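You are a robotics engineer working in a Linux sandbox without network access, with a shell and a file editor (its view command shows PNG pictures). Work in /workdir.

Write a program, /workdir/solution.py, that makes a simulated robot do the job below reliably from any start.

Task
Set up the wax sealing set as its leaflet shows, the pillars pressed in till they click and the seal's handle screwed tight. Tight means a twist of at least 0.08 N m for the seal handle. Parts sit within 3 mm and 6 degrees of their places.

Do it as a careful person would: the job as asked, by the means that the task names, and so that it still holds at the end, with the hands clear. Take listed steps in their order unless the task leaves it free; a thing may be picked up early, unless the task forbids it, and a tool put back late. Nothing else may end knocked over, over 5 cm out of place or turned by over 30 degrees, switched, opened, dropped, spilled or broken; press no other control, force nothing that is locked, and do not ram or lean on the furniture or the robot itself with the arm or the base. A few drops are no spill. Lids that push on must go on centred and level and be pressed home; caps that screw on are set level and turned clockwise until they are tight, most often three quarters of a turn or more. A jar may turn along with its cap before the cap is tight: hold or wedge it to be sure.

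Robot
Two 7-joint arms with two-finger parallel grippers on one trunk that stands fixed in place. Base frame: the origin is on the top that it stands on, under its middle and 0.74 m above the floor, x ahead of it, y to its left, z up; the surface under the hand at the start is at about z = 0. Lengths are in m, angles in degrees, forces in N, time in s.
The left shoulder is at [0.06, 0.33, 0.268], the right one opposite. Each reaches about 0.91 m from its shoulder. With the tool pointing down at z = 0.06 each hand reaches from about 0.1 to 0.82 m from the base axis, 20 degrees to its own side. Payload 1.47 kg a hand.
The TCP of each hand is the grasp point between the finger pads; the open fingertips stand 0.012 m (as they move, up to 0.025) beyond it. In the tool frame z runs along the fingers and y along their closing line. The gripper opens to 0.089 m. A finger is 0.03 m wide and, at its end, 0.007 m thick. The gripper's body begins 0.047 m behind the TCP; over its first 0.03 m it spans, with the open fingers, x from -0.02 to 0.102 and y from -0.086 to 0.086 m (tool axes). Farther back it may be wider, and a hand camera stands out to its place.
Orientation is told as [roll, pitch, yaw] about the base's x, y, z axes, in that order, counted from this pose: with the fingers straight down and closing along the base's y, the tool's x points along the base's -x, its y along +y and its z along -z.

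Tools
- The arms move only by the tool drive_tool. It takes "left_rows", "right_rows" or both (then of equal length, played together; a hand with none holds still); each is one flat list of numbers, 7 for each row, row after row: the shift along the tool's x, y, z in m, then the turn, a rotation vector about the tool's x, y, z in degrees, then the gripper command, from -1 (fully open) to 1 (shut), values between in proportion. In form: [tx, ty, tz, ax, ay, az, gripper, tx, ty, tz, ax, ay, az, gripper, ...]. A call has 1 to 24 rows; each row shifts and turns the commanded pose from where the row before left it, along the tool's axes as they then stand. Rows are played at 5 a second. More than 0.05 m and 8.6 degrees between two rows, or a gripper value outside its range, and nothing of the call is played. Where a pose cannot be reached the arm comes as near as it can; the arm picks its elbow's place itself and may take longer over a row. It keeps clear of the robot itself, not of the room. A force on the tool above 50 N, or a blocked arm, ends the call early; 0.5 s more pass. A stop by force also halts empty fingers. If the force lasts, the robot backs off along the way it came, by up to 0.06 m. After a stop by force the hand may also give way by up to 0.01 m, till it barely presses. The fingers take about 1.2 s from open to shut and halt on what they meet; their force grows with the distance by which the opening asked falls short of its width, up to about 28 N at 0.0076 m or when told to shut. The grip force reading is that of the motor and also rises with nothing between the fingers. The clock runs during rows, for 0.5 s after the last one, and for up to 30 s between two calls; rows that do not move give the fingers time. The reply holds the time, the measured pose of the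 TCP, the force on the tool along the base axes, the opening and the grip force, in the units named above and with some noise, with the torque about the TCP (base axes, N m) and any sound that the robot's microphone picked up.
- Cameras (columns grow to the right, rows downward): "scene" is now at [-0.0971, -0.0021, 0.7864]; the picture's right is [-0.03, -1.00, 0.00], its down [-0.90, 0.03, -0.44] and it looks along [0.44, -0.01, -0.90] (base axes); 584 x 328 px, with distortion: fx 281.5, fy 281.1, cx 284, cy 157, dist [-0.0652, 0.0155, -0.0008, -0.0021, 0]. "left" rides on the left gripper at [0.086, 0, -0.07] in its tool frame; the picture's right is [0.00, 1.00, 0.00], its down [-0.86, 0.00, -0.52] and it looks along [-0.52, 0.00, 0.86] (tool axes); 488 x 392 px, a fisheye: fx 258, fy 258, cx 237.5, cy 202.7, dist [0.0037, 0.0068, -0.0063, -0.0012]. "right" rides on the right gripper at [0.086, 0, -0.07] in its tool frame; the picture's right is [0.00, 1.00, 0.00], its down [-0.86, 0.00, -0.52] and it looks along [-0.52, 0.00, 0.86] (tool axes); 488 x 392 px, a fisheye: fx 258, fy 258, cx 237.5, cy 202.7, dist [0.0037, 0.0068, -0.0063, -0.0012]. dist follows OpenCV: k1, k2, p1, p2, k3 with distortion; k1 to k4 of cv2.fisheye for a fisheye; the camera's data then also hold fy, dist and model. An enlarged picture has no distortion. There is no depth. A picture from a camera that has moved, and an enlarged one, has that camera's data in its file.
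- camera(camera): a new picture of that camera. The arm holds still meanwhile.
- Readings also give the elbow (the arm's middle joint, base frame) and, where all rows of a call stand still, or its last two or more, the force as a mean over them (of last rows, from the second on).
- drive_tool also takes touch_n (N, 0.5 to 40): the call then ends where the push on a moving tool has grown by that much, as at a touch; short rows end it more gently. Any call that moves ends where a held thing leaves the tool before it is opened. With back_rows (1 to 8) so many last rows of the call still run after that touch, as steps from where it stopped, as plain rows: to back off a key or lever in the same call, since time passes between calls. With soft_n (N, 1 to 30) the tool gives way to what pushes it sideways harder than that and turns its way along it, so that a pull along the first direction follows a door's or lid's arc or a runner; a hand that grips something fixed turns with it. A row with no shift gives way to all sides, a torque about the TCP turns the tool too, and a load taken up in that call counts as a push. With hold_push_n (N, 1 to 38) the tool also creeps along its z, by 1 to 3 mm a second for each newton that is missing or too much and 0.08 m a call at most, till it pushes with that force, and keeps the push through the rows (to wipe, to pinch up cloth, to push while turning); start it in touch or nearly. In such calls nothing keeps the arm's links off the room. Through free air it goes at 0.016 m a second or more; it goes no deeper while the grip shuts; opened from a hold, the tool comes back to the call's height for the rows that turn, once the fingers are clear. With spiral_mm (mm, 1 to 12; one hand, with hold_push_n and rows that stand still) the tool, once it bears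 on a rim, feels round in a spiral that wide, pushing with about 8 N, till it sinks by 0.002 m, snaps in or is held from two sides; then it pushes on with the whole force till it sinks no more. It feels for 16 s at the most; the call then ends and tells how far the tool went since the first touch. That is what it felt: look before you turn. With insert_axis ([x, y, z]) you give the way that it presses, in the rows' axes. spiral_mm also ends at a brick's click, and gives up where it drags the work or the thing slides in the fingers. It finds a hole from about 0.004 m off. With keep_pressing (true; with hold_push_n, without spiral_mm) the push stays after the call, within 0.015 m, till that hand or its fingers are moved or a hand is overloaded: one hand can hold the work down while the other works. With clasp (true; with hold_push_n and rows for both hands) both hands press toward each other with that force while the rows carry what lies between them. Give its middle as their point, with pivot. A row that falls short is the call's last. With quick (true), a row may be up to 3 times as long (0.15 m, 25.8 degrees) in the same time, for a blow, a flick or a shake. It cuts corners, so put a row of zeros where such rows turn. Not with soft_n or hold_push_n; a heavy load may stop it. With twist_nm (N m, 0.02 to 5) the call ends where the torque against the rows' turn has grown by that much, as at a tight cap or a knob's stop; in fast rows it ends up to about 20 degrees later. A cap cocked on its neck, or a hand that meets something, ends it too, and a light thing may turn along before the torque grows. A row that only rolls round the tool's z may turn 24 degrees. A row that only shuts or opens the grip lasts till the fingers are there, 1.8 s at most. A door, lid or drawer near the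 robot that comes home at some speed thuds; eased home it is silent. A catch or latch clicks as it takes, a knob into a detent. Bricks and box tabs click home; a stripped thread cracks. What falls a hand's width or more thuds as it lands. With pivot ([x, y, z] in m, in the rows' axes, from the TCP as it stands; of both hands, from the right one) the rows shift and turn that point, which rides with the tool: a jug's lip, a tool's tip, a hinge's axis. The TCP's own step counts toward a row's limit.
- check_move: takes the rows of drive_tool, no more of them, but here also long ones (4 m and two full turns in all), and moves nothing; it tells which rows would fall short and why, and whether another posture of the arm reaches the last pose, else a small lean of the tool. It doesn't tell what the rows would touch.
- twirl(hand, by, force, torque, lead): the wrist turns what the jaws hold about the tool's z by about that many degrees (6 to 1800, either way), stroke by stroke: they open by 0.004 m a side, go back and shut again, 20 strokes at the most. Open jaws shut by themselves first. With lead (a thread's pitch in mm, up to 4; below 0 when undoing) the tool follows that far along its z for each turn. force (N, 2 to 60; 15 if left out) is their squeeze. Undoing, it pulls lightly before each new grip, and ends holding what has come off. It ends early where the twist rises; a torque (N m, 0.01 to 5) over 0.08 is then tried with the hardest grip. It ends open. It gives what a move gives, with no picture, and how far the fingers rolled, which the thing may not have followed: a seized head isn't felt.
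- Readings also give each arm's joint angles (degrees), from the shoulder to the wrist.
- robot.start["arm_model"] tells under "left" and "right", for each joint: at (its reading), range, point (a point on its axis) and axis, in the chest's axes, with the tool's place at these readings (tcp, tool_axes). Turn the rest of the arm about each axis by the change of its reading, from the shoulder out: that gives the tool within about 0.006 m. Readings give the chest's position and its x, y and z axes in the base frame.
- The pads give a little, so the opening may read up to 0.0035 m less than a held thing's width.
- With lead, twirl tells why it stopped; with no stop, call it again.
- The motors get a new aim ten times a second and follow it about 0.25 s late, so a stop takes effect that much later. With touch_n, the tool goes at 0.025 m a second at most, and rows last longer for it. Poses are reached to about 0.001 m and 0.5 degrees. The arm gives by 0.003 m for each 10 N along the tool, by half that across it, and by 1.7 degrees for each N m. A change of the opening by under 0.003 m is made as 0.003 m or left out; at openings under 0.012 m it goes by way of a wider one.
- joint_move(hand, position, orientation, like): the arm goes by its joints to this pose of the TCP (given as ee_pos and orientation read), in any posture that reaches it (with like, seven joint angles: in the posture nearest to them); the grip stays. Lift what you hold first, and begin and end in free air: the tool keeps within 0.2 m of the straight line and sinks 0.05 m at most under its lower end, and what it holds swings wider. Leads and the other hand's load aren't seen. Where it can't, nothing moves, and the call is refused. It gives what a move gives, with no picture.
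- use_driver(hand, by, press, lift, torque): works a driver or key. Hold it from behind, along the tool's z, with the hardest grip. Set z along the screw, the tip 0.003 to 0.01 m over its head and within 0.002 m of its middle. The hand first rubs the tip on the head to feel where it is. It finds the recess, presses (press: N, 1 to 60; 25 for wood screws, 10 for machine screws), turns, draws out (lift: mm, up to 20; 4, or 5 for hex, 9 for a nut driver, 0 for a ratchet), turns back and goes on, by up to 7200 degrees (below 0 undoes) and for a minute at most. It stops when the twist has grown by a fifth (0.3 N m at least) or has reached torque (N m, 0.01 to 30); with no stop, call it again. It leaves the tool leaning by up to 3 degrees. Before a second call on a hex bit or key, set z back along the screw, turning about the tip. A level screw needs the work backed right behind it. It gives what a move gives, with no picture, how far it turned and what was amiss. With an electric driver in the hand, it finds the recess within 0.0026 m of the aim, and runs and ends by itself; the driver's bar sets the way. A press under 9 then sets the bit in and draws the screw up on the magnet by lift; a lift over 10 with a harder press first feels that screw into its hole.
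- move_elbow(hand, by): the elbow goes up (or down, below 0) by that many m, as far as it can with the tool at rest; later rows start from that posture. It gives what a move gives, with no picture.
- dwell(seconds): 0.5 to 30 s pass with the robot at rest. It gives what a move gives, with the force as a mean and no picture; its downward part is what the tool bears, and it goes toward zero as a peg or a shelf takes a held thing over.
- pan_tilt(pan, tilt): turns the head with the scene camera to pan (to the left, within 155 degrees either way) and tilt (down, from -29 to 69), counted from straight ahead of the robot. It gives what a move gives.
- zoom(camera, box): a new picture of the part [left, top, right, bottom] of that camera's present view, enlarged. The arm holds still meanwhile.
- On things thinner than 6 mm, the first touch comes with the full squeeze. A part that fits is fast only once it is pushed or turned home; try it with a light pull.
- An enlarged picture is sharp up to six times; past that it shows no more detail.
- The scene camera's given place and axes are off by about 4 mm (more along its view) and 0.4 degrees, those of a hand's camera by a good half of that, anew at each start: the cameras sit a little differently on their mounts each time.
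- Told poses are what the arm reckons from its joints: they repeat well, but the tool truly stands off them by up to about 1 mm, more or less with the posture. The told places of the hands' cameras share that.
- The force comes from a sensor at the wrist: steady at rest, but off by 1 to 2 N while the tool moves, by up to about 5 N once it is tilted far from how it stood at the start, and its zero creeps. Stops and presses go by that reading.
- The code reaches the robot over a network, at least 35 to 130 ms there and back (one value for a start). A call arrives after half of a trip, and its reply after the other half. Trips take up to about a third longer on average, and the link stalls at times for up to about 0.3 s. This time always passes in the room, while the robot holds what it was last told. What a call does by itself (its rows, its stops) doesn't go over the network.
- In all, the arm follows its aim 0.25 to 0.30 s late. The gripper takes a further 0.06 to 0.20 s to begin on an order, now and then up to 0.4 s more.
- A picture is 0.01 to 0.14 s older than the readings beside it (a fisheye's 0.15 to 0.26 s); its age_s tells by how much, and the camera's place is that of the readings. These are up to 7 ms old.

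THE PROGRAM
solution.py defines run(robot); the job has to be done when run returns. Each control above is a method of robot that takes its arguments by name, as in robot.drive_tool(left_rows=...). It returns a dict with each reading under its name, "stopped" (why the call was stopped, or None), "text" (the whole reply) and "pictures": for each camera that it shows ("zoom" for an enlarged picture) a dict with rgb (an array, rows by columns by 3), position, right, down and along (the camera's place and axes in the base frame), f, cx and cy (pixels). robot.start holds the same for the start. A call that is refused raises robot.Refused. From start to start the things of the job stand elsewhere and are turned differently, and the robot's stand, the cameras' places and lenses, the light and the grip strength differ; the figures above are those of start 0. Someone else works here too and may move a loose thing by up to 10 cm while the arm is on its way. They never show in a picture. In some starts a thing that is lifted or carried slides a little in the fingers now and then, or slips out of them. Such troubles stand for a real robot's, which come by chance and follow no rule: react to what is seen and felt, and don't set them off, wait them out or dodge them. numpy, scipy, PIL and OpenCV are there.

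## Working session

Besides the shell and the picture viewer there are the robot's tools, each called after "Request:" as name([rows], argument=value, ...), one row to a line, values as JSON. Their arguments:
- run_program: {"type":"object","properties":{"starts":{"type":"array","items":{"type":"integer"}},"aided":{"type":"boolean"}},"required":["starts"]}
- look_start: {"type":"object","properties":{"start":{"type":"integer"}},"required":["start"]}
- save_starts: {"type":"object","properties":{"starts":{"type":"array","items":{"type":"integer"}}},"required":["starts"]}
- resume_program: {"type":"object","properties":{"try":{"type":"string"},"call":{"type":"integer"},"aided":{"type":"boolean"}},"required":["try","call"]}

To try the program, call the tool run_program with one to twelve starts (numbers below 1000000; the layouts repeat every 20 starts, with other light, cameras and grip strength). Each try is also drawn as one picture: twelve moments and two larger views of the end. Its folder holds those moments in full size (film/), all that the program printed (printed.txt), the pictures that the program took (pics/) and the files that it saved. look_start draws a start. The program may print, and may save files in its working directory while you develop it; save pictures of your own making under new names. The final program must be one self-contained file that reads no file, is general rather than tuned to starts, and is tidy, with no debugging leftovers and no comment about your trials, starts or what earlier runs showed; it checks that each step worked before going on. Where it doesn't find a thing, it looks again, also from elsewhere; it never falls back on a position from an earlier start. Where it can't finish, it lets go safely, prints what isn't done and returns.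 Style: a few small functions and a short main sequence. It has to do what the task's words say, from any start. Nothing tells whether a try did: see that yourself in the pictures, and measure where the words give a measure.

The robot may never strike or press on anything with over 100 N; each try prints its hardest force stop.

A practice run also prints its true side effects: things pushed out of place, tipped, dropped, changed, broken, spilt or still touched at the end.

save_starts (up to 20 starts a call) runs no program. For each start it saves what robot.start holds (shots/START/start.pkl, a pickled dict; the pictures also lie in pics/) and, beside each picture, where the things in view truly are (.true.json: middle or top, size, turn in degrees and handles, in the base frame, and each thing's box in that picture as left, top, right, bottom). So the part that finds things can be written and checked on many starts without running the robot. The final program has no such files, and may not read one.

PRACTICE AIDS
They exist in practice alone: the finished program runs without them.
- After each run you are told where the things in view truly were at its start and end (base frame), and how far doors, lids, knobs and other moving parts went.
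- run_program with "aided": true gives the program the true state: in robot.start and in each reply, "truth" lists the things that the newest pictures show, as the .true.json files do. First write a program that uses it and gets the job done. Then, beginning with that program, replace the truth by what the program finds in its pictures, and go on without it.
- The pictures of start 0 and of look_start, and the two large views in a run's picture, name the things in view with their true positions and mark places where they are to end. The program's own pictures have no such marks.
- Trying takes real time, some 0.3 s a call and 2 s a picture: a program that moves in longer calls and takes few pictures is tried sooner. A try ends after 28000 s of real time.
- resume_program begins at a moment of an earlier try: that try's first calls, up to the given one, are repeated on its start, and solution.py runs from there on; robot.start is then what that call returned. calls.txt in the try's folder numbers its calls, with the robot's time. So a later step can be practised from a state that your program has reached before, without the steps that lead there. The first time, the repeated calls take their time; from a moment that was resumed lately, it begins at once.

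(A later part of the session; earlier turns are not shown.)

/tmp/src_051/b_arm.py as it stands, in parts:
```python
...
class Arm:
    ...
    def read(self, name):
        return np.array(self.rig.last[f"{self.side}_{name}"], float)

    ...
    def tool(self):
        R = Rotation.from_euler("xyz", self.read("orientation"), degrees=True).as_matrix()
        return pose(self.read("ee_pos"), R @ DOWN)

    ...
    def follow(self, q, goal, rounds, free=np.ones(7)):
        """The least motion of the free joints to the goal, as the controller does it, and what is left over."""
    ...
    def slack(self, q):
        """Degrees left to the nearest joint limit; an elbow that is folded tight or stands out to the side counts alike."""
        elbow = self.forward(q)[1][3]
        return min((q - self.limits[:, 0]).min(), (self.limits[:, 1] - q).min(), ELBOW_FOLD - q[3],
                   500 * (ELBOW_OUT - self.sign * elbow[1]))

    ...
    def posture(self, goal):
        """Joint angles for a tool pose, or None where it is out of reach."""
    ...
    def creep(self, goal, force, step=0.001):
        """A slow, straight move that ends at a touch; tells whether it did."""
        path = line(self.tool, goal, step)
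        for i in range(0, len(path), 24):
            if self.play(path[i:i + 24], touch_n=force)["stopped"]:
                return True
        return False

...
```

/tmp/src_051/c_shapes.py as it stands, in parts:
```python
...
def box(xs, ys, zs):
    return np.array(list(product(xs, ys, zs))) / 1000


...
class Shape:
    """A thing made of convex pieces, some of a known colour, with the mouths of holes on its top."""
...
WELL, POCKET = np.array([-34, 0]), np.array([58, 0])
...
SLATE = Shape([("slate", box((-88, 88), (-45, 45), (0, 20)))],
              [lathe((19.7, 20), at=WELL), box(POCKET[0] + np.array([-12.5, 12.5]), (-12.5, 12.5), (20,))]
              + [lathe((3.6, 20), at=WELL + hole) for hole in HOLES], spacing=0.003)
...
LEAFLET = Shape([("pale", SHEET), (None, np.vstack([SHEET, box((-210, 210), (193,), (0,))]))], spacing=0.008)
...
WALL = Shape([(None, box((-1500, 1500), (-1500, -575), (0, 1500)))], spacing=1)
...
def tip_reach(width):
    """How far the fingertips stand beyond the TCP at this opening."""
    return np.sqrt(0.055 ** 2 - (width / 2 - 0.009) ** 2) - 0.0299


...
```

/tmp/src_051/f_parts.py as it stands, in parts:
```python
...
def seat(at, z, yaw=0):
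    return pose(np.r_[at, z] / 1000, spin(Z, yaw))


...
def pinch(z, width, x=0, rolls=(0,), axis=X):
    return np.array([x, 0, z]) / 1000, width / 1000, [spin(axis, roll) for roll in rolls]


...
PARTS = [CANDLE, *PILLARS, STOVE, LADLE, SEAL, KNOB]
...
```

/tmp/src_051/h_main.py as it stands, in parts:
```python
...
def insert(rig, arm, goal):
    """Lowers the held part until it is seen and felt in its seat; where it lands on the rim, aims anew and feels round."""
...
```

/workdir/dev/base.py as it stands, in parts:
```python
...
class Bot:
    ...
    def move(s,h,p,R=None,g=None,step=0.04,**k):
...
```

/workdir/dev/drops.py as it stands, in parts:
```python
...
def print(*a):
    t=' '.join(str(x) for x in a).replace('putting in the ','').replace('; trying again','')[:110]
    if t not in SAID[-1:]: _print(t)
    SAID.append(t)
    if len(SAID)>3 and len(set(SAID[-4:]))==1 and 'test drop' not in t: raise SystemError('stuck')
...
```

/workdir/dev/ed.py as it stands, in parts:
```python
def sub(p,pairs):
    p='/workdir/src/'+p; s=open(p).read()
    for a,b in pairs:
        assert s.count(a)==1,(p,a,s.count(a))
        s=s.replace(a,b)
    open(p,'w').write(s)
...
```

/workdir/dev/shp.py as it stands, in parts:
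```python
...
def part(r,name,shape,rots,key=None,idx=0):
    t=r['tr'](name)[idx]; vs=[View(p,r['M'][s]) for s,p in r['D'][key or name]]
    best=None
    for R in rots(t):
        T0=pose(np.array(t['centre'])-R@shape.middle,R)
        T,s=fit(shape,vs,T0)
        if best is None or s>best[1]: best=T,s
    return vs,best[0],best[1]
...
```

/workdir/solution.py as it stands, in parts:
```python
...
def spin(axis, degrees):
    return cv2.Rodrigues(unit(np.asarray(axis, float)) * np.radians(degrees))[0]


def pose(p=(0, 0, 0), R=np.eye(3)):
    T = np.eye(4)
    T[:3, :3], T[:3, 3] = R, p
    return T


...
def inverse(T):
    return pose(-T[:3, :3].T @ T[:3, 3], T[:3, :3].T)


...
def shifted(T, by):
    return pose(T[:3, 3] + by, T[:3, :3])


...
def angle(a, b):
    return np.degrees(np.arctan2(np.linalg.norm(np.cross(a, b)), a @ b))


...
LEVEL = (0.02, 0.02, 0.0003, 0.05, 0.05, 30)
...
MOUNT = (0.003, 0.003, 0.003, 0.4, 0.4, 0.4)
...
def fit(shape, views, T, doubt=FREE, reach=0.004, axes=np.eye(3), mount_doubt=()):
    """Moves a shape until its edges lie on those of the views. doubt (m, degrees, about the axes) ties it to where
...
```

View /workdir/runs/051_start52/film.png

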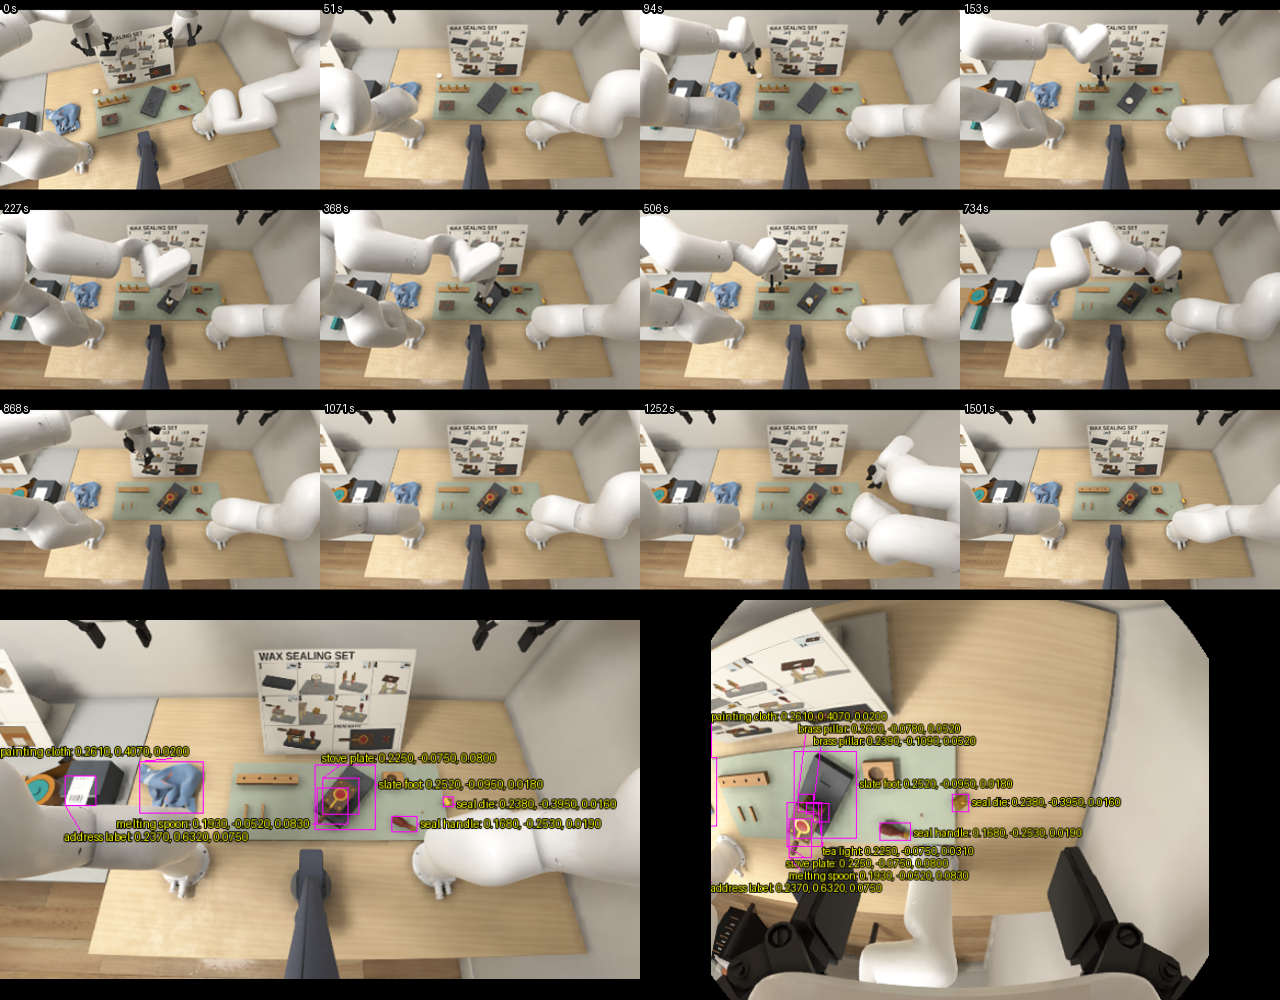

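```bash
cd /workdir && sed -n 60,200p src/a_geom.py; cat src/d_vision.py; dev/final.sh /tmp/final.py; awk 'length>125{print FILENAME": "FNR": "$0}' /tmp/final.py
```

```text
    return Rotation.from_matrix(R).as_rotvec()


def angle(a, b):
    return np.degrees(np.arctan2(np.linalg.norm(np.cross(a, b)), a @ b))


def swing(a, b):
    """The least rotation that takes direction a to direction b."""
    return spin(np.cross(a, b) + 1e-12 * X, angle(a, b))


def upright(p, yaw):
    """A tool pose with the fingers down; at yaw 0 its camera is on the robot's side."""
    return pose(p, spin(Z, yaw) @ DOWN)


def line(start, goal, step, roll_near=0.0):
    """Poses on the straight way to the goal; of the ways to roll there, the one nearest to roll_near."""
    lean = rotvec(swing(start[:3, 2], goal[:3, 2]))
    roll = np.degrees(rotvec(start[:3, :3].T @ cv2.Rodrigues(-lean)[0] @ goal[:3, :3])[2])
    roll += 360 * round((roll_near - roll) / 360)
    shift = goal[:3, 3] - start[:3, 3]
    n = int(max(np.linalg.norm(shift) / step, (abs(roll) + np.degrees(np.linalg.norm(lean))) / 8)) + 1
    return [pose(start[:3, 3] + s * shift, cv2.Rodrigues(s * lean)[0] @ start[:3, :3] @ spin(Z, s * roll))
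            for s in np.arange(1, n + 1) / n]



# ---------------------------------------------------------------- seeing

FREE = (0.02, 0.02, 0.02, 60, 60, 60)
LEVEL = (0.02, 0.02, 0.0003, 0.05, 0.05, 30)
FIXED = (1e-6,) * 6
MOUNT = (0.003, 0.003, 0.003, 0.4, 0.4, 0.4)


def hidden(points, eye, screens):
    """Which of the points an eye can't see for the screens, a list of shapes with their poses."""
    covered, sight = np.zeros(len(points), bool), points.mean(0) - eye
    for shape, T in screens:
        way = apply(T, shape.middle) - eye
        miss = np.linalg.norm(way - sight * np.clip(way @ sight / (sight @ sight), 0, 1))
        if miss < shape.radius + np.linalg.norm(np.ptp(points, axis=0)):
            covered |= shape.hides(apply(inverse(T), points), apply(inverse(T), eye), 0.0012)
    return covered


def camera_pose(picture):
    axes = np.column_stack([picture[name] for name in ("right", "down", "along")])
    return pose(picture["position"], Rotation.from_matrix(axes).as_matrix())


class View:
    """An enlarged picture, with the pose of its camera and the things that may stand in the way."""

    def __init__(self, picture, mount, tint, screens):
        self.told, self.screens = camera_pose(picture), screens
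        self.camera = self.told @ mount
        self.f, self.centre = picture["f"], np.array([picture["cx"], picture["cy"]])
        self.rgb = cv2.GaussianBlur((picture["rgb"] / tint).astype(np.float32), (0, 0), 0.8)
        self.size = np.array(self.rgb.shape[1::-1])
        light = np.log(self.rgb + 4)
        red, green, blue = light.transpose(2, 0, 1)
        traits = np.dstack([red - green, red + blue - 2 * green, light.mean(2) - np.median(light.mean(2))])
        self.colours = np.array([np.clip(0.5 + np.minimum(traits - low, high - traits) / (0.05, 0.06, 0.15), 0, 1).min(2)
                                 for low, high in COLOURS.values()], np.float32)
        self.colours[:, [0, -1]] = self.colours[:, :, [0, -1]] = 0
        for shape, T in screens:
            self.discount(shape, T)

    def discount(self, shape, T):
        """Blanks the colours that a known thing accounts for; a pale one, like the leaflet or an arm, may show any."""
        for colour, points in shape.pieces:
            points = apply(T, points)
            points = points[(points - self.camera[:3, 3]) @ self.camera[:3, 2] > 0.02]
            for name, found in zip(COLOURS, self.colours):
                if len(points) and colour in (name, "pale"):
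                    cv2.fillConvexPoly(found, cv2.convexHull(self.pixels(points).astype(np.int32)), 0)

    def pixels(self, points):
        local = (points - self.camera[:3, 3]) @ self.camera[:3, :3]
        return self.f * local[..., :2] / local[..., 2:] + self.centre

    def sample(self, pixels):
        return cv2.remap(self.rgb, pixels.astype(np.float32), None, cv2.INTER_LINEAR, borderValue=(np.nan,) * 3)

    def likeness(self, shape, turns, middles):
        """For many poses of the shape at once, how well its colours show within its outline and end there."""
        def lookup(probes):
            pixels = self.pixels(middles[:, None] + (probes[:, :3] - shape.middle) @ turns.transpose(0, 2, 1))
            x, y = np.clip(pixels + 0.5, 0, self.size - 1).astype(int).transpose(2, 0, 1)
            return self.colours[probes[:, 3].astype(int), y, x]
        sight = np.einsum("nij,ni->nj", turns, middles - self.camera[:3, 3])
        edge_on = (1 - (sight @ shape.around[:, 4:].T) ** 2 / (sight ** 2).sum(1, keepdims=True)) ** 3
        return np.maximum(0, lookup(shape.inside).mean(1) - (lookup(shape.around) * edge_on).sum(1) / edge_on.sum(1))

    def guesses(self, shape, rests, count=4000):
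        """Random poses like one of the rests, each of which puts one of the shape's colours on a pixel that has it."""
        probes, rests, rays = RANDOM.choice(shape.inside, count), RANDOM.choice(rests, count), np.ones((count, 3))
        turns = Rotation.from_rotvec(RANDOM.uniform(0, 2 * np.pi, (count, 1)) * Z).as_matrix() @ rests[:, :3, :3]
        heights = (rests[:, 2, :3] * probes[:, :3]).sum(1) + rests[:, 2, 3]
        for kind in np.unique(probes[:, 3]):
            pixels = np.vstack([np.argwhere(self.colours[int(kind)] > 0.5)[:, ::-1], self.centre])
            rays[probes[:, 3] == kind, :2] = (RANDOM.choice(pixels, (probes[:, 3] == kind).sum()) - self.centre) / self.f
        eye, rays = self.camera[:3, 3], rays @ self.camera[:3, :3].T
        hits = eye + rays * ((heights - eye[2]) / rays[:, 2])[:, None]
        return turns, hits - np.einsum("nij,nj->ni", turns, probes[:, :3] - shape.middle)

    def edges(self, shape, T, reach):
        """For the shape's visible edge points: the way across the edge, how far that way (m)
        the picture has an edge within the reach, how clear that is, and the point's share of the outline."""
        eye = self.camera[:3, 3]
        points, tangents = shape.outline(apply(inverse(T), eye))
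        points, tangents = apply(T, points), tangents @ T[:3, :3].T
        pixels, across = self.pixels(points), np.cross(points - eye, tangents)
        length = np.linalg.norm(across, axis=1)
        seen = ((pixels > 4) & (pixels < self.size - 5)).all(1) & (length > 0) & ~hidden(points, eye, self.screens)
        if not seen.any():
            return np.zeros((0, 3)), np.zeros((0, 3)), *np.zeros((3, 0))
        points, pixels, across = points[seen], pixels[seen], across[seen] / length[seen, None]
        normal = across @ self.camera[:3, :2]
        gain = self.f / np.abs((points - eye) @ self.camera[:3, 2]) / np.linalg.norm(normal, axis=1)
        normal /= np.linalg.norm(normal, axis=1, keepdims=True)
        stride = max(1.0, reach * gain.mean() / 14)
        n = int(reach * gain.mean() / stride) + 3
        steps = np.arange(-n, n + 1) * stride
        scan, side = pixels[:, None] + steps[:, None] * normal[:, None], 1.5 * stride * normal[:, None, ::-1] * [1, -1]
        profile = sum(self.sample(scan + k * side) for k in (-1, 0, 1)) / 3
        slope = np.nan_to_num(np.linalg.norm(profile[:, 2:] - profile[:, :-2], axis=2))
        before, here, after = slope[:, :-2], slope[:, 1:-1], slope[:, 2:]
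        contrast = here / (np.nan_to_num(profile[:, 2:-2].mean(2)) + 40)
        peak = (here >= before) & (here > after)
        clear = peak * contrast ** 2 / (contrast ** 2 + 0.1 ** 2)
        between = peak * (after - before) / (2 * np.abs(2 * here - before - after) + 1e-6)
        offset = (steps[2:-2] + stride * between) / gain[:, None]
        best = np.arange(len(points)), np.argmax(clear * np.exp(-(offset / reach) ** 2), axis=1)
        return points, across, offset[best], clear[best], length[seen] / max(length[seen].sum(), 0.4 * length.sum())


def fit(shape, views, T, doubt=FREE, reach=0.004, axes=np.eye(3), mount_doubt=()):
    """Moves a shape until its edges lie on those of the views. doubt (m, degrees, about the axes) ties it to where
    it began; with mount_doubt the views' camera mount is fitted too. Gives the pose and the part of its edges seen."""
    sigma = (np.reshape(doubt + mount_doubt, (-1, 6)) * ([1] * 3 + [np.pi / 180] * 3)).ravel()
    moved = np.zeros(len(sigma))
    fine = max(0.0005, *(np.linalg.norm(T[:3, 3] - view.camera[:3, 3]) / view.f for view in views))
    for span in np.maximum(fine, np.geomspace(reach, 0.8 * fine, 8)):
        middle, rows, gaps, weights = apply(T, shape.middle), [], [], []
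        for view in views:
            points, across, offset, clear, share = view.edges(shape, T, span)
            eye, R = view.camera[:3, 3], view.camera[:3, :3]
            rows.append(np.hstack([across @ axes, np.cross(points - middle, across) @ axes,
                                   -across @ R, -np.cross(points - eye, across) @ R])[:, :len(sigma)])
            gaps.append(offset)
            weights.append(40 * clear * share)
        J, gaps, weights, step = np.vstack(rows), np.concatenate(gaps), np.concatenate(weights), moved * 0
        for scale in span * np.array([1, 0.6, 0.4, 0.3]):
            JW = J.T * weights / (1 + ((gaps - J @ step) / scale) ** 2) ** 2 / scale ** 2
            step = np.linalg.solve(JW @ J + np.diag(sigma ** -2), JW @ gaps - moved / sigma ** 2)
        moved += step
        R = cv2.Rodrigues(axes @ step[3:6])[0]
        T = pose(middle + axes @ step[:3] - R @ middle, R) @ T
        for view in views if mount_doubt else ():
            view.camera = view.camera @ pose(step[6:9], cv2.Rodrigues(step[9:])[0])
    found = [view.edges(shape, T, 2 * fine)[2:] for view in views]
    return T, np.mean([share @ (clear * np.exp(-(offset / fine) ** 2)) for offset, clear, share in found])


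def showing(shape, views, T):
    """How much of the shape's outline the views could bear out."""
    return np.mean([view.edges(shape, T, 0.001)[4].sum() for view in views])


def best_fit(shape, views, starts, wobble=0, tries=0, penalty=lambda T: 0, **options):
    """The best of the fits begun at the starts, and at poses strewn around them by wobble (m, degrees)."""
    results = [fit(shape, views, T, **options) for T in starts]
    for i in range(tries):
        T, noise = starts[i % len(starts)], wobble * RANDOM.normal(size=6)
        middle, R = apply(T, shape.middle), cv2.Rodrigues(np.radians(noise[3:]))[0]
        results.append(fit(shape, views, pose(middle + noise[:3] - R @ middle, R) @ T, **options))
    return max(((T, score - penalty(T)) for T, score in results), key=lambda result: result[1])


def search(shape, views, rests, allowed, wobble):
    """The allowed pose at which the shape's colours fit the views best, and how well they do in the best view."""
    turns, middles = (np.concatenate(item) for item in zip(*[view.guesses(shape, rests) for view in views]))
    for scale in (1.5, 1, 1, 0.7, 0.5, 0.3, 0):
        merit = np.array([view.likeness(shape, turns, middles) for view in views]) * allowed(turns, middles)
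        best = np.argsort(-(merit ** 3).sum(0))[:int(1 + 80 * scale)]
        parents = np.tile(best, 16)
        noise = scale * wobble * RANDOM.normal(size=(len(parents), 6)) * (np.arange(len(parents)) >= len(best))[:, None]
        turns = Rotation.from_rotvec(noise[:, 3:], degrees=True).as_matrix() @ turns[parents]
        middles = middles[parents] + noise[:, :3]
    return pose(middles[0] - turns[0] @ shape.middle, turns[0]), merit[:, best[0]].max()
undefined set()
unused {'__init__', 'run', '_'}
unused attrs set()
allowed {'turns'}
near {'turns'}
1409 lines; longest 149 over 125: 13
/tmp/final.py: 218:             start, end = self.follow(self.read("joint angles"), shifted(self.tool, lift), 10)[0], self.posture(shifted(goal, lift))
/tmp/final.py: 233:                 if self.slack(q) < 1 or best is not None and (abs(q[2] - best[2]) > 28 or self.slack(q) < min(8, self.slack(best) - 3)):
/tmp/final.py: 361: TABLE = Shape([(None, box((-1500, 1500), (-1500, 1500), (-500, 0))), (None, box((-130, 20), (-45, 45), (0, 700)))], spacing=1)
/tmp/final.py: 700:                     and all(angle(target - eye, target - view.told[:3, 3]) > apart and angle(T[:3, 1], view.told[:3, 0]) >= twist
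/tmp/final.py: 761: CANDLE = Part("tea light", TEA_LIGHT, [lying(8, 0)], 15, seat(WELL, 15), 0.005, [pinch(z, 38) for z in (12, 8, 4)], tilts=(0, 90))
/tmp/final.py: 846:     rig.things.update(board=(BOARD, board), holders=(HOLDERS, board), leaflet=(LEAFLET, leaflet), wall=(WALL, pose(board[1, 3] * Y)))
/tmp/final.py: 977:             results.append((*fit(SLATE, views, start, LEVEL, 0.008, mount_doubt=MOUNT), inverse(views[0].told) @ views[0].camera))
/tmp/final.py: 1039:                 for (order, side), bite in product(enumerate(dict.fromkeys([*np.clip(2 * slopes, -1, 1).round(1), *sides])), bites):
/tmp/final.py: 1041:                     yield pose(point + R @ offset, R), width, 2 * rank + 2 * order + 0.012 / bite + 5 * (point[0] * R[0, 0] > 0) + 6 * (width > 0.08)
/tmp/final.py: 1129:                 landings = [pose(move.goal[:3, 3] + (0.003 * s, 0.003 * s, 0), spin(Z, 4 * s) @ move.goal[:3, :3]) for s in (1, -1)]
/tmp/final.py: 1152:                            lambda near: 20 * np.linalg.norm((near - T)[:3, 3]), doubt=(0.002, 0.002, 1e-5, 0.01, 0.01, 0.3), reach=0.003)
/tmp/final.py: 1294:         arm.creep(arm.source if np.linalg.norm((arm.tool - arm.source)[:2, 3]) < 0.01 else shifted(arm.tool, -arm.tool[2, 3] * Z), 3)
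/tmp/final.py: 1406:         print(f"Gave up: {trouble}. Not done:", ", ".join(part.name for part in PARTS if part not in rig.placed) or "the last check")
```

```bash
cd /workdir && cp -r src /tmp/src_052 && python3 - <<'E'
import sys; sys.path.insert(0,'dev')
from ed import *
sub('b_arm.py',[
('''            start, end = self.follow(self.read("joint angles"), shifted(self.tool, lift), 10)[0], self.posture(shifted(goal, lift))
''','''            start = self.follow(self.read("joint angles"), shifted(self.tool, lift), 10)[0]
            end = self.posture(shifted(goal, lift))
'''),
('''                if self.slack(q) < 1 or best is not None and (abs(q[2] - best[2]) > 28 or self.slack(q) < min(8, self.slack(best) - 3)):
                    break
''','''                astray = best is not None and (abs(q[2] - best[2]) > 28 or self.slack(q) < min(8, self.slack(best) - 3))
                if astray or self.slack(q) < 1:
                    break
''')])
sub('c_shapes.py',[
('''TABLE = Shape([(None, box((-1500, 1500), (-1500, 1500), (-500, 0))), (None, box((-130, 20), (-45, 45), (0, 700)))], spacing=1)
''','''TABLE = Shape([(None, box((-1500, 1500), (-1500, 1500), (-500, 0))),
               (None, box((-130, 20), (-45, 45), (0, 700)))], spacing=1)      # the top, and the post of the head
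''')])
sub('e_rig.py',[
('''                    and all(angle(target - eye, target - view.told[:3, 3]) > apart and angle(T[:3, 1], view.told[:3, 0]) >= twist
                            for view in earlier)
''','''                    and all(angle(target - eye, target - view.told[:3, 3]) > apart for view in earlier)
                    and all(angle(T[:3, 1], view.told[:3, 0]) >= twist for view in earlier)
''')])
sub('f_parts.py',[
('''seat(WELL, 15), 0.005, [pinch(z, 38) for z in (12, 8, 4)], tilts=(0, 90))''','''seat(WELL, 15), 0.005,
              [pinch(z, 38) for z in (12, 8, 4)], tilts=(0, 90))'''),
('''leaflet=(LEAFLET, leaflet), wall=(WALL, pose(board[1, 3] * Y)))''','''leaflet=(LEAFLET, leaflet),
                      wall=(WALL, pose(board[1, 3] * Y)))'''),
('''            results.append((*fit(SLATE, views, start, LEVEL, 0.008, mount_doubt=MOUNT), inverse(views[0].told) @ views[0].camera))
''','''            fitted = fit(SLATE, views, start, LEVEL, 0.008, mount_doubt=MOUNT)
            results.append((*fitted, inverse(views[0].told) @ views[0].camera))
''')])
sub('g_job.py',[
('''                for (order, side), bite in product(enumerate(dict.fromkeys([*np.clip(2 * slopes, -1, 1).round(1), *sides])), bites):
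                    offset = (0.0155 - max(bite, 0.004)) * side, 0, bite - tip_reach(width)
                    yield pose(point + R @ offset, R), width, 2 * rank + 2 * order + 0.012 / bite + 5 * (point[0] * R[0, 0] > 0) + 6 * (width > 0.08)
''','''                choices = dict.fromkeys([*np.clip(2 * slopes, -1, 1).round(1), *sides])
                for (order, side), bite in product(enumerate(choices), bites):
                    offset = (0.0155 - max(bite, 0.004)) * side, 0, bite - tip_reach(width)
                    flaw = 2 * rank + 2 * order + 0.012 / bite + 5 * (point[0] * R[0, 0] > 0) + 6 * (width > 0.08)
                    yield pose(point + R @ offset, R), width, flaw
'''),
('''                landings = [pose(move.goal[:3, 3] + (0.003 * s, 0.003 * s, 0), spin(Z, 4 * s) @ move.goal[:3, :3]) for s in (1, -1)]
''','''                landings = [pose(move.goal[:3, 3] + 0.003 * s * (X + Y), spin(Z, 4 * s) @ move.goal[:3, :3])
                            for s in (1, -1)]
'''),
('''lambda near: 20 * np.linalg.norm((near - T)[:3, 3]), doubt=(0.002, 0.002, 1e-5, 0.01, 0.01, 0.3), reach=0.003)''',
'''lambda near: 20 * np.linalg.norm((near - T)[:3, 3]),
                           doubt=(0.002, 0.002, 1e-5, 0.01, 0.01, 0.3), reach=0.003)'''),
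('''        arm.creep(arm.source if np.linalg.norm((arm.tool - arm.source)[:2, 3]) < 0.01 else shifted(arm.tool, -arm.tool[2, 3] * Z), 3)
''','''        over_it = np.linalg.norm((arm.tool - arm.source)[:2, 3]) < 0.01
        arm.creep(arm.source if over_it else shifted(arm.tool, -arm.tool[2, 3] * Z), 3)
''')])
sub('h_main.py',[
('''        print(f"Gave up: {trouble}. Not done:", ", ".join(part.name for part in PARTS if part not in rig.placed) or "the last check")
''','''        left = ", ".join(part.name for part in PARTS if part not in rig.placed)
        print(f"Gave up: {trouble}. Not done: {left or 'the last check'}.")
''')])
E
dev/final.sh && python3 -c "import solution" && grep -n -E "^\s*$" solution.py | awk -F: 'NR>1 && $1==p+1{c++; if(c>=2) print "3 blanks at",$1} $1!=p+1{c=0} {p=$1}'
```

```text
undefined set()
unused {'__init__', '_', 'run'}
unused attrs set()
allowed {'turns'}
near {'turns'}
1415 lines; longest 149 over 125: 6
3 blanks at 259
Traceback (most recent call last):
  File "<stdin>", line 34, in <module>
  File "/workdir/dev/ed.py", line 4, in sub
    assert s.count(a)==1,(p,a,s.count(a))
           ^^^^^^^^^^^^^
AssertionError: ('/workdir/src/g_job.py', 'lambda near: 20 * np.linalg.norm((near - T)[:3, 3]), doubt=(0.002, 0.002, 1e-5, 0.01, 0.01, 0.3), reach=0.003)', 0)
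```

```bash
cd /workdir && grep -n "lambda near" src/g_job.py | cat -A | cut -c1-200; sed -n 1150,1160p solution.py
```

```text
def grip(rig, part, move):
    """Takes hold of the part, after a last look from just above it."""
    arm, grasp, T, arm.span = move.arm, move.grasp, rig.place_of(part.name), move.width
    rig.park(rig.other(arm))
    arm.jaws(move.width + move.gap)
    rig.travel(arm, T @ grasp @ pose(-0.04 * Z))
    view = rig.picture(arm.side, around(apply(T, part.shape.middle), part.shape.radius + 0.01), part.name)
    seen, score = best_fit(part.shape, [view], [T], np.array([0.002, 0.002, 0, 0, 0, 0]), 8,
                           lambda near: 20 * np.linalg.norm((near - T)[:3, 3]), doubt=(0.002, 0.002, 1e-5, 0.01, 0.01, 0.3), reach=0.003)
    if score < 0.25 * showing(part.shape, [view], seen):
        rig.aim = None
```

```bash
cd /workdir && wc -l src/*.py && python3 - <<'E'
import sys; sys.path.insert(0,'dev')
from ed import *
sub('g_job.py',[
('''                for (order, side), bite in product(enumerate(dict.fromkeys([*np.clip(2 * slopes, -1, 1).round(1), *sides])), bites):
                    offset = (0.0155 - max(bite, 0.004)) * side, 0, bite - tip_reach(width)
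                    yield pose(point + R @ offset, R), width, 2 * rank + 2 * order + 0.012 / bite + 5 * (point[0] * R[0, 0] > 0) + 6 * (width > 0.08)
''','''                choices = dict.fromkeys([*np.clip(2 * slopes, -1, 1).round(1), *sides])
                for (order, side), bite in product(enumerate(choices), bites):
                    offset = (0.0155 - max(bite, 0.004)) * side, 0, bite - tip_reach(width)
                    flaw = 2 * rank + 2 * order + 0.012 / bite + 5 * (point[0] * R[0, 0] > 0) + 6 * (width > 0.08)
                    yield pose(point + R @ offset, R), width, flaw
'''),
('''                landings = [pose(move.goal[:3, 3] + (0.003 * s, 0.003 * s, 0), spin(Z, 4 * s) @ move.goal[:3, :3]) for s in (1, -1)]
''','''                landings = [pose(move.goal[:3, 3] + 0.003 * s * (X + Y), spin(Z, 4 * s) @ move.goal[:3, :3])
                            for s in (1, -1)]
''')])
sub('h_main.py',[
('''lambda near: 20 * np.linalg.norm((near - T)[:3, 3]), doubt=(0.002, 0.002, 1e-5, 0.01, 0.01, 0.3), reach=0.003)''',
'''lambda near: 20 * np.linalg.norm((near - T)[:3, 3]),
                           doubt=(0.002, 0.002, 1e-5, 0.01, 0.01, 0.3), reach=0.003)'''),
('''        arm.creep(arm.source if np.linalg.norm((arm.tool - arm.source)[:2, 3]) < 0.01 else shifted(arm.tool, -arm.tool[2, 3] * Z), 3)
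''','''        over_it = np.linalg.norm((arm.tool - arm.source)[:2, 3]) < 0.01
        arm.creep(arm.source if over_it else shifted(arm.tool, -arm.tool[2, 3] * Z), 3)
'''),
('''        print(f"Gave up: {trouble}. Not done:", ", ".join(part.name for part in PARTS if part not in rig.placed) or "the last check")
''','''        left = ", ".join(part.name for part in PARTS if part not in rig.placed)
        print(f"Gave up: {trouble}. Not done: {left or 'the last check'}.")
''')])
import re
for f in ('a_geom.py','b_arm.py'):
    s=open('/workdir/src/'+f).read().rstrip('\n')+'\n'; open('/workdir/src/'+f,'w').write(s)
E
head -3 src/b_arm.py src/c_shapes.py src/d_vision.py | cat -A | cut -c1-80
```

```text
   86 src/a_geom.py
  171 src/b_arm.py
  131 src/c_shapes.py
  167 src/d_vision.py
  177 src/e_rig.py
  285 src/f_parts.py
  133 src/g_job.py
  285 src/h_main.py
 1435 total
==> src/b_arm.py <==$
$
# ---------------------------------------------------------------- arms$
$
$
==> src/c_shapes.py <==$
$
$
# ---------------------------------------------------------------- shapes (given
$
==> src/d_vision.py <==$
$
$
# ---------------------------------------------------------------- seeing$
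```

```bash
cd /workdir && sed -i '1i\\' src/b_arm.py && dev/final.sh && python3 -c "import solution" && grep -n -B3 -A3 "^# -----" solution.py | cut -c1-100 | head -120; grep -n -i -E "start [0-9]|run [0-9]|trial|debug|pickle|open\(" solution.py
```

```text
undefined set()
unused {'_', 'run', '__init__'}
unused attrs set()
allowed {'turns'}
near {'turns'}
1420 lines; longest 125 over 125: 0
24-    """A step did not work out."""
25-
26-
27:# ---------------------------------------------------------------- geometry
28-
29-def unit(v):
30-    return v / max(np.linalg.norm(v), 1e-12)
--
85-            for s in np.arange(1, n + 1) / n]
86-
87-
88:# ---------------------------------------------------------------- arms
89-
90-ELBOW_OUT, ELBOW_FOLD = 0.385, 175
91-OPEN = 0.089
--
256-        self.slide(self.tool @ pose(-0.035 * Z), step=0.01, within=0.003)
257-
258-
259:# ---------------------------------------------------------------- shapes (given in mm, kept in 
260-
261-# Bounds on redness log(R/G), on log(R/G) + log(B/G), and on log brightness over the picture's m
262-COLOURS = {"brass": ((-0.08, -2, -2), (0.6, -0.38, 2)), "red": ((0.36, 0.15, -2), (0.85, 0.75, -
--
387-    return shape
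388-
389-
390:# ---------------------------------------------------------------- seeing
391-
392-FREE = (0.02, 0.02, 0.02, 60, 60, 60)
393-LEVEL = (0.02, 0.02, 0.0003, 0.05, 0.05, 30)
--
554-    return pose(middles[0] - turns[0] @ shape.middle, turns[0]), merit[:, best[0]].max()
555-
556-
557:# ---------------------------------------------------------------- the robot in its room
558-
559-LENS = pose((0.086, 0, -0.07), np.column_stack([Y, unit(np.array([-0.854, 0, -0.52])), unit(np.a
560-
--
731-                + [self.picture(arm.side, box((100, 480), (140 * arm.sign, 580 * arm.sign), (10,
732-
733-
734:# ---------------------------------------------------------------- the parts
735-
736-@dataclass(eq=False)
737-class Part:
--
833-    return [shifted(rest, z * Z) for rest in part.rests for z in (0, 0, -0.008, 0.02 * (part is 
834-
835-
836:# ---------------------------------------------------------------- finding things
837-
838-def find_furniture(rig, view):
839-    """The board by its colour, and the leaflet by its outline along the board's far side; rough
--
1011-    return True
1012-
1013-
1014:# ---------------------------------------------------------------- planning a move
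1015-
1016-STEEPEST = 61
1017-RELEASE = 0.009
--
1147-        return None
1148-
1149-
1150:# ---------------------------------------------------------------- handling
1151-
1152-def grip(rig, part, move):
1153-    """Takes hold of the part, after a last look from just above it."""
--
1309-    rig.park(arm)
1310-
1311-
1312:# ---------------------------------------------------------------- fastening
1313-
1314-def press(rig, part):
1315-    """Pushes a pillar down with shut fingers until it clicks. The arm gives sideways under loa
--
1355-    return True
1356-
1357-
1358:# ---------------------------------------------------------------- the job
1359-
1360-def in_place(rig, part):
1361-    """Looks whether the part sits in its seat; where it seems just off, measures it once more 
```

Request:
run_program(starts=[52,55,56,57])

```text
start 52: the program ran to its end; ended at 1200 s after 582 calls; force stops 0; side effects: none; picture: runs/052_start52/film.png
truly, at the start (base frame, m): slate foot middle [0.252, -0.095, 0.018], turned -36.0 degrees; tea light middle [0.402, 0.226, 0.008], turned 85.0 degrees; stove plate middle [0.204, 0.16, 0.02], turned -90.0 degrees; melting spoon middle [0.304, -0.274, 0.023], turned -90.0 degrees; seal die middle [0.238, -0.395, 0.016], turned -161.0 degrees; brass pillar middle [0.304, 0.196, 0.046], turned -90.0 degrees; brass pillar middle [0.304, 0.151, 0.046], turned -90.0 degrees; brass pillar middle [0.304, 0.106, 0.046], turned -90.0 degrees; brass pillar middle [0.304, 0.061, 0.046], turned -90.0 degrees; seal handle middle [0.168, -0.253, 0.019], turned -117.0 degrees; sealing leaflet middle [0.498, -0.062, 0.133], turned -88.0 degrees; sealing project board middle [0.244, -0.074, 0.012], turned -90.0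 degrees; painting cloth middle [0.261, 0.407, 0.02], its own corners [[0.243, 0.404, 0.001], [0.202, 0.326, 0.007], [0.306, 0.377, 0.001], [0.355, 0.513, 0.018]], 29% lying open
truly, at the end (base frame, m): slate foot middle [0.252, -0.095, 0.018], turned -36.0 degrees; tea light middle [0.225, -0.075, 0.031], turned -16.0 degrees; stove plate middle [0.225, -0.074, 0.08], turned 144.0 degrees; melting spoon middle [0.192, -0.05, 0.083], turned 144.0 degrees; seal die middle [0.299, -0.129, 0.036], turned -126.0 degrees; brass pillar middle [0.21, -0.041, 0.052], turned -90.0 degrees; brass pillar middle [0.239, -0.109, 0.052], turned -103.0 degrees; brass pillar middle [0.262, -0.078, 0.052], turned -98.0 degrees; brass pillar middle [0.188, -0.072, 0.052], turned -93.0 degrees; seal handle middle [0.299, -0.129, 0.071], turned -9.0 degrees; painting cloth middle [0.261, 0.407, 0.02], its own corners [[0.243, 0.404, 0.001], [0.202, 0.326, 0.007], [0.306, 0.377, 0.001], [0.355, 0.513, 0.018]], 29% lying open; address label middle [0.237, 0.632, 0.075], turned -90.0 degrees
The set stands as its leaflet shows.

start 55: the program ran to its end; ended at 1150 s after 573 calls; force stops 0; side effects: none; picture: runs/052_start55/film.png
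truly, at the start (base frame, m): slate foot middle [0.307, 0.032, 0.018], turned 101.0 degrees; tea light middle [0.177, 0.31, 0.016], turned -89.0 degrees; stove plate middle [0.255, 0.253, 0.02], turned -89.0 degrees; melting spoon middle [0.361, -0.111, 0.023], turned 15.0 degrees; seal die middle [0.284, -0.267, 0.02], turned 9.0 degrees; brass pillar middle [0.354, 0.291, 0.046], turned -89.0 degrees; brass pillar middle [0.355, 0.246, 0.046], turned -89.0 degrees; brass pillar middle [0.356, 0.201, 0.046], turned -89.0 degrees; brass pillar middle [0.357, 0.156, 0.046], turned -89.0 degrees; seal handle middle [0.38, -0.218, 0.019], turned 90.0 degrees; sealing leaflet middle [0.566, 0.009, 0.133], turned -89.0 degrees; painting cloth middle [0.311, 0.507, 0.02], its own corners [[0.293, 0.504, 0.001], [0.252, 0.426, 0.007], [0.356, 0.477, 0.001], [0.406, 0.613, 0.018]], 29% lying open; sealing project board middle [0.3, 0.02, 0.012], turned -89.0 degrees; address label middle [0.287, 0.732, 0.075], turned -90.0 degrees
truly, at the end (base frame, m): slate foot middle [0.307, 0.032, 0.018], turned 101.0 degrees; tea light middle [0.313, -0.001, 0.031], turned 4.0 degrees; stove plate middle [0.314, -0.001, 0.08], turned 101.0 degrees; melting spoon middle [0.321, -0.04, 0.083], turned -79.0 degrees; seal die middle [0.296, 0.089, 0.036], turned 13.0 degrees; brass pillar middle [0.289, 0.026, 0.052], turned -99.0 degrees; brass pillar middle [0.338, -0.029, 0.052], turned -88.0 degrees; brass pillar middle [0.326, 0.034, 0.052], turned -93.0 degrees; brass pillar middle [0.301, -0.036, 0.052], turned 81.0 degrees; seal handle middle [0.296, 0.089, 0.071], turned -73.0 degrees; painting cloth middle [0.311, 0.507, 0.02], its own corners [[0.293, 0.504, 0.001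], [0.252, 0.426, 0.007], [0.356, 0.477, 0.001], [0.406, 0.613, 0.018]], 29% lying open
The set stands as its leaflet shows.

start 56: the program ran to its end; ended at 1153 s after 568 calls; force stops 0; side effects: none; picture: runs/052_start56/film.png
truly, at the start (base frame, m): slate foot middle [0.263, 0.052, 0.018], turned -21.0 degrees; tea light middle [0.344, 0.375, 0.013], turned 124.0 degrees; stove plate middle [0.207, 0.287, 0.02], turned -90.0 degrees; melting spoon middle [0.304, -0.147, 0.023], turned -90.0 degrees; seal die middle [0.164, -0.246, 0.02], turned 152.0 degrees; brass pillar middle [0.307, 0.323, 0.046], turned -90.0 degrees; brass pillar middle [0.307, 0.278, 0.046], turned -90.0 degrees; brass pillar middle [0.306, 0.233, 0.046], turned -90.0 degrees; brass pillar middle [0.306, 0.188, 0.046], turned -90.0 degrees; seal handle middle [0.362, -0.197, 0.017], turned -22.0 degrees; sealing leaflet middle [0.508, 0.068, 0.133], turned -91.0 degrees; sealing project board middle [0.245, 0.053, 0.012], turned -90.0 degrees; painting cloth middle [0.261, 0.557, 0.02], its own corners [[0.243, 0.554, 0.001], [0.202, 0.476, 0.007], [0.306, 0.527, 0.001], [0.355, 0.663, 0.018]], 29% lying open
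truly, at the end (base frame, m): slate foot middle [0.263, 0.052, 0.018], turned -21.0 degrees; tea light middle [0.231, 0.064, 0.031], turned -149.0 degrees; stove plate middle [0.232, 0.063, 0.08], turned -21.0 degrees; melting spoon middle [0.195, 0.077, 0.083], turned 159.0 degrees; seal die middle [0.317, 0.031, 0.036], turned 71.0 degrees; brass pillar middle [0.195, 0.058, 0.052], turned -94.0 degrees; brass pillar middle [0.208, 0.093, 0.052], turned -89.0 degrees; brass pillar middle [0.268, 0.07, 0.052], turned 79.0 degrees; brass pillar middle [0.255, 0.035, 0.052], turned 87.0 degrees; seal handle middle [0.317, 0.031, 0.071], turned 178.0 degrees; painting cloth middle [0.261, 0.557, 0.02], its own corners [[0.243, 0.554, 0.001], [0.202, 0.476, 0.007], [0.306, 0.527, 0.001], [0.355, 0.663, 0.018]], 29% lying open
putting in the die: the die is no longer where it was; trying again
The set stands as its leaflet shows.

start 57: the program ran to its end; ended at 1085 s after 542 calls; force stops 0; side effects: none; picture: runs/052_start57/film.png
truly, at the start (base frame, m): slate foot middle [0.324, -0.074, 0.018], turned -90.0 degrees; tea light middle [0.24, -0.142, 0.016], turned 31.0 degrees; stove plate middle [0.304, 0.16, 0.02], turned -90.0 degrees; melting spoon middle [0.436, -0.036, 0.015], turned -99.0 degrees; seal die middle [0.312, -0.372, 0.02], turned -37.0 degrees; brass pillar middle [0.404, 0.196, 0.046], turned -90.0 degrees; brass pillar middle [0.404, 0.151, 0.046], turned -90.0 degrees; brass pillar middle [0.404, 0.106, 0.046], turned -90.0 degrees; brass pillar middle [0.404, 0.061, 0.046], turned -90.0 degrees; seal handle middle [0.299, -0.195, 0.02], turned 64.0 degrees; sealing leaflet middle [0.592, 0.046, 0.133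], turned -92.0 degrees; sealing project board middle [0.344, -0.074, 0.012], turned -90.0 degrees; painting cloth middle [0.361, 0.407, 0.02], its own corners [[0.343, 0.404, 0.001], [0.302, 0.326, 0.007], [0.406, 0.377, 0.001], [0.455, 0.513, 0.018]], 29% lying open
truly, at the end (base frame, m): slate foot middle [0.324, -0.074, 0.018], turned -90.0 degrees; tea light middle [0.324, -0.04, 0.031], turned 95.0 degrees; stove plate middle [0.324, -0.039, 0.08], turned 90.0 degrees; melting spoon middle [0.324, 0.001, 0.083], turned 90.0 degrees; seal die middle [0.324, -0.132, 0.036], turned 1.0 degrees; brass pillar middle [0.305, -0.072, 0.052], turned -88.0 degrees; brass pillar middle [0.343, -0.008, 0.052], turned 80.0 degrees; brass pillar middle [0.343, -0.072, 0.052], turned 92.0 degrees; brass pillar middle [0.305, -0.008, 0.052], turned -93.0 degrees; seal handle middle [0.324, -0.132, 0.071], turned 153.0 degrees; painting cloth middle [0.361, 0.407, 0.02], its own corners [[0.343, 0.404, 0.001], [0.302, 0.326, 0.007], [0.406, 0.377, 0.001], [0.455, 0.513, 0.018]], 29% lying open; address label middle [0.337, 0.632, 0.075], turned -90.0 degrees; label feeder middle [0.375, 0.632, 0.038], turned -90.0 degrees
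The set stands as its leaflet shows.
```

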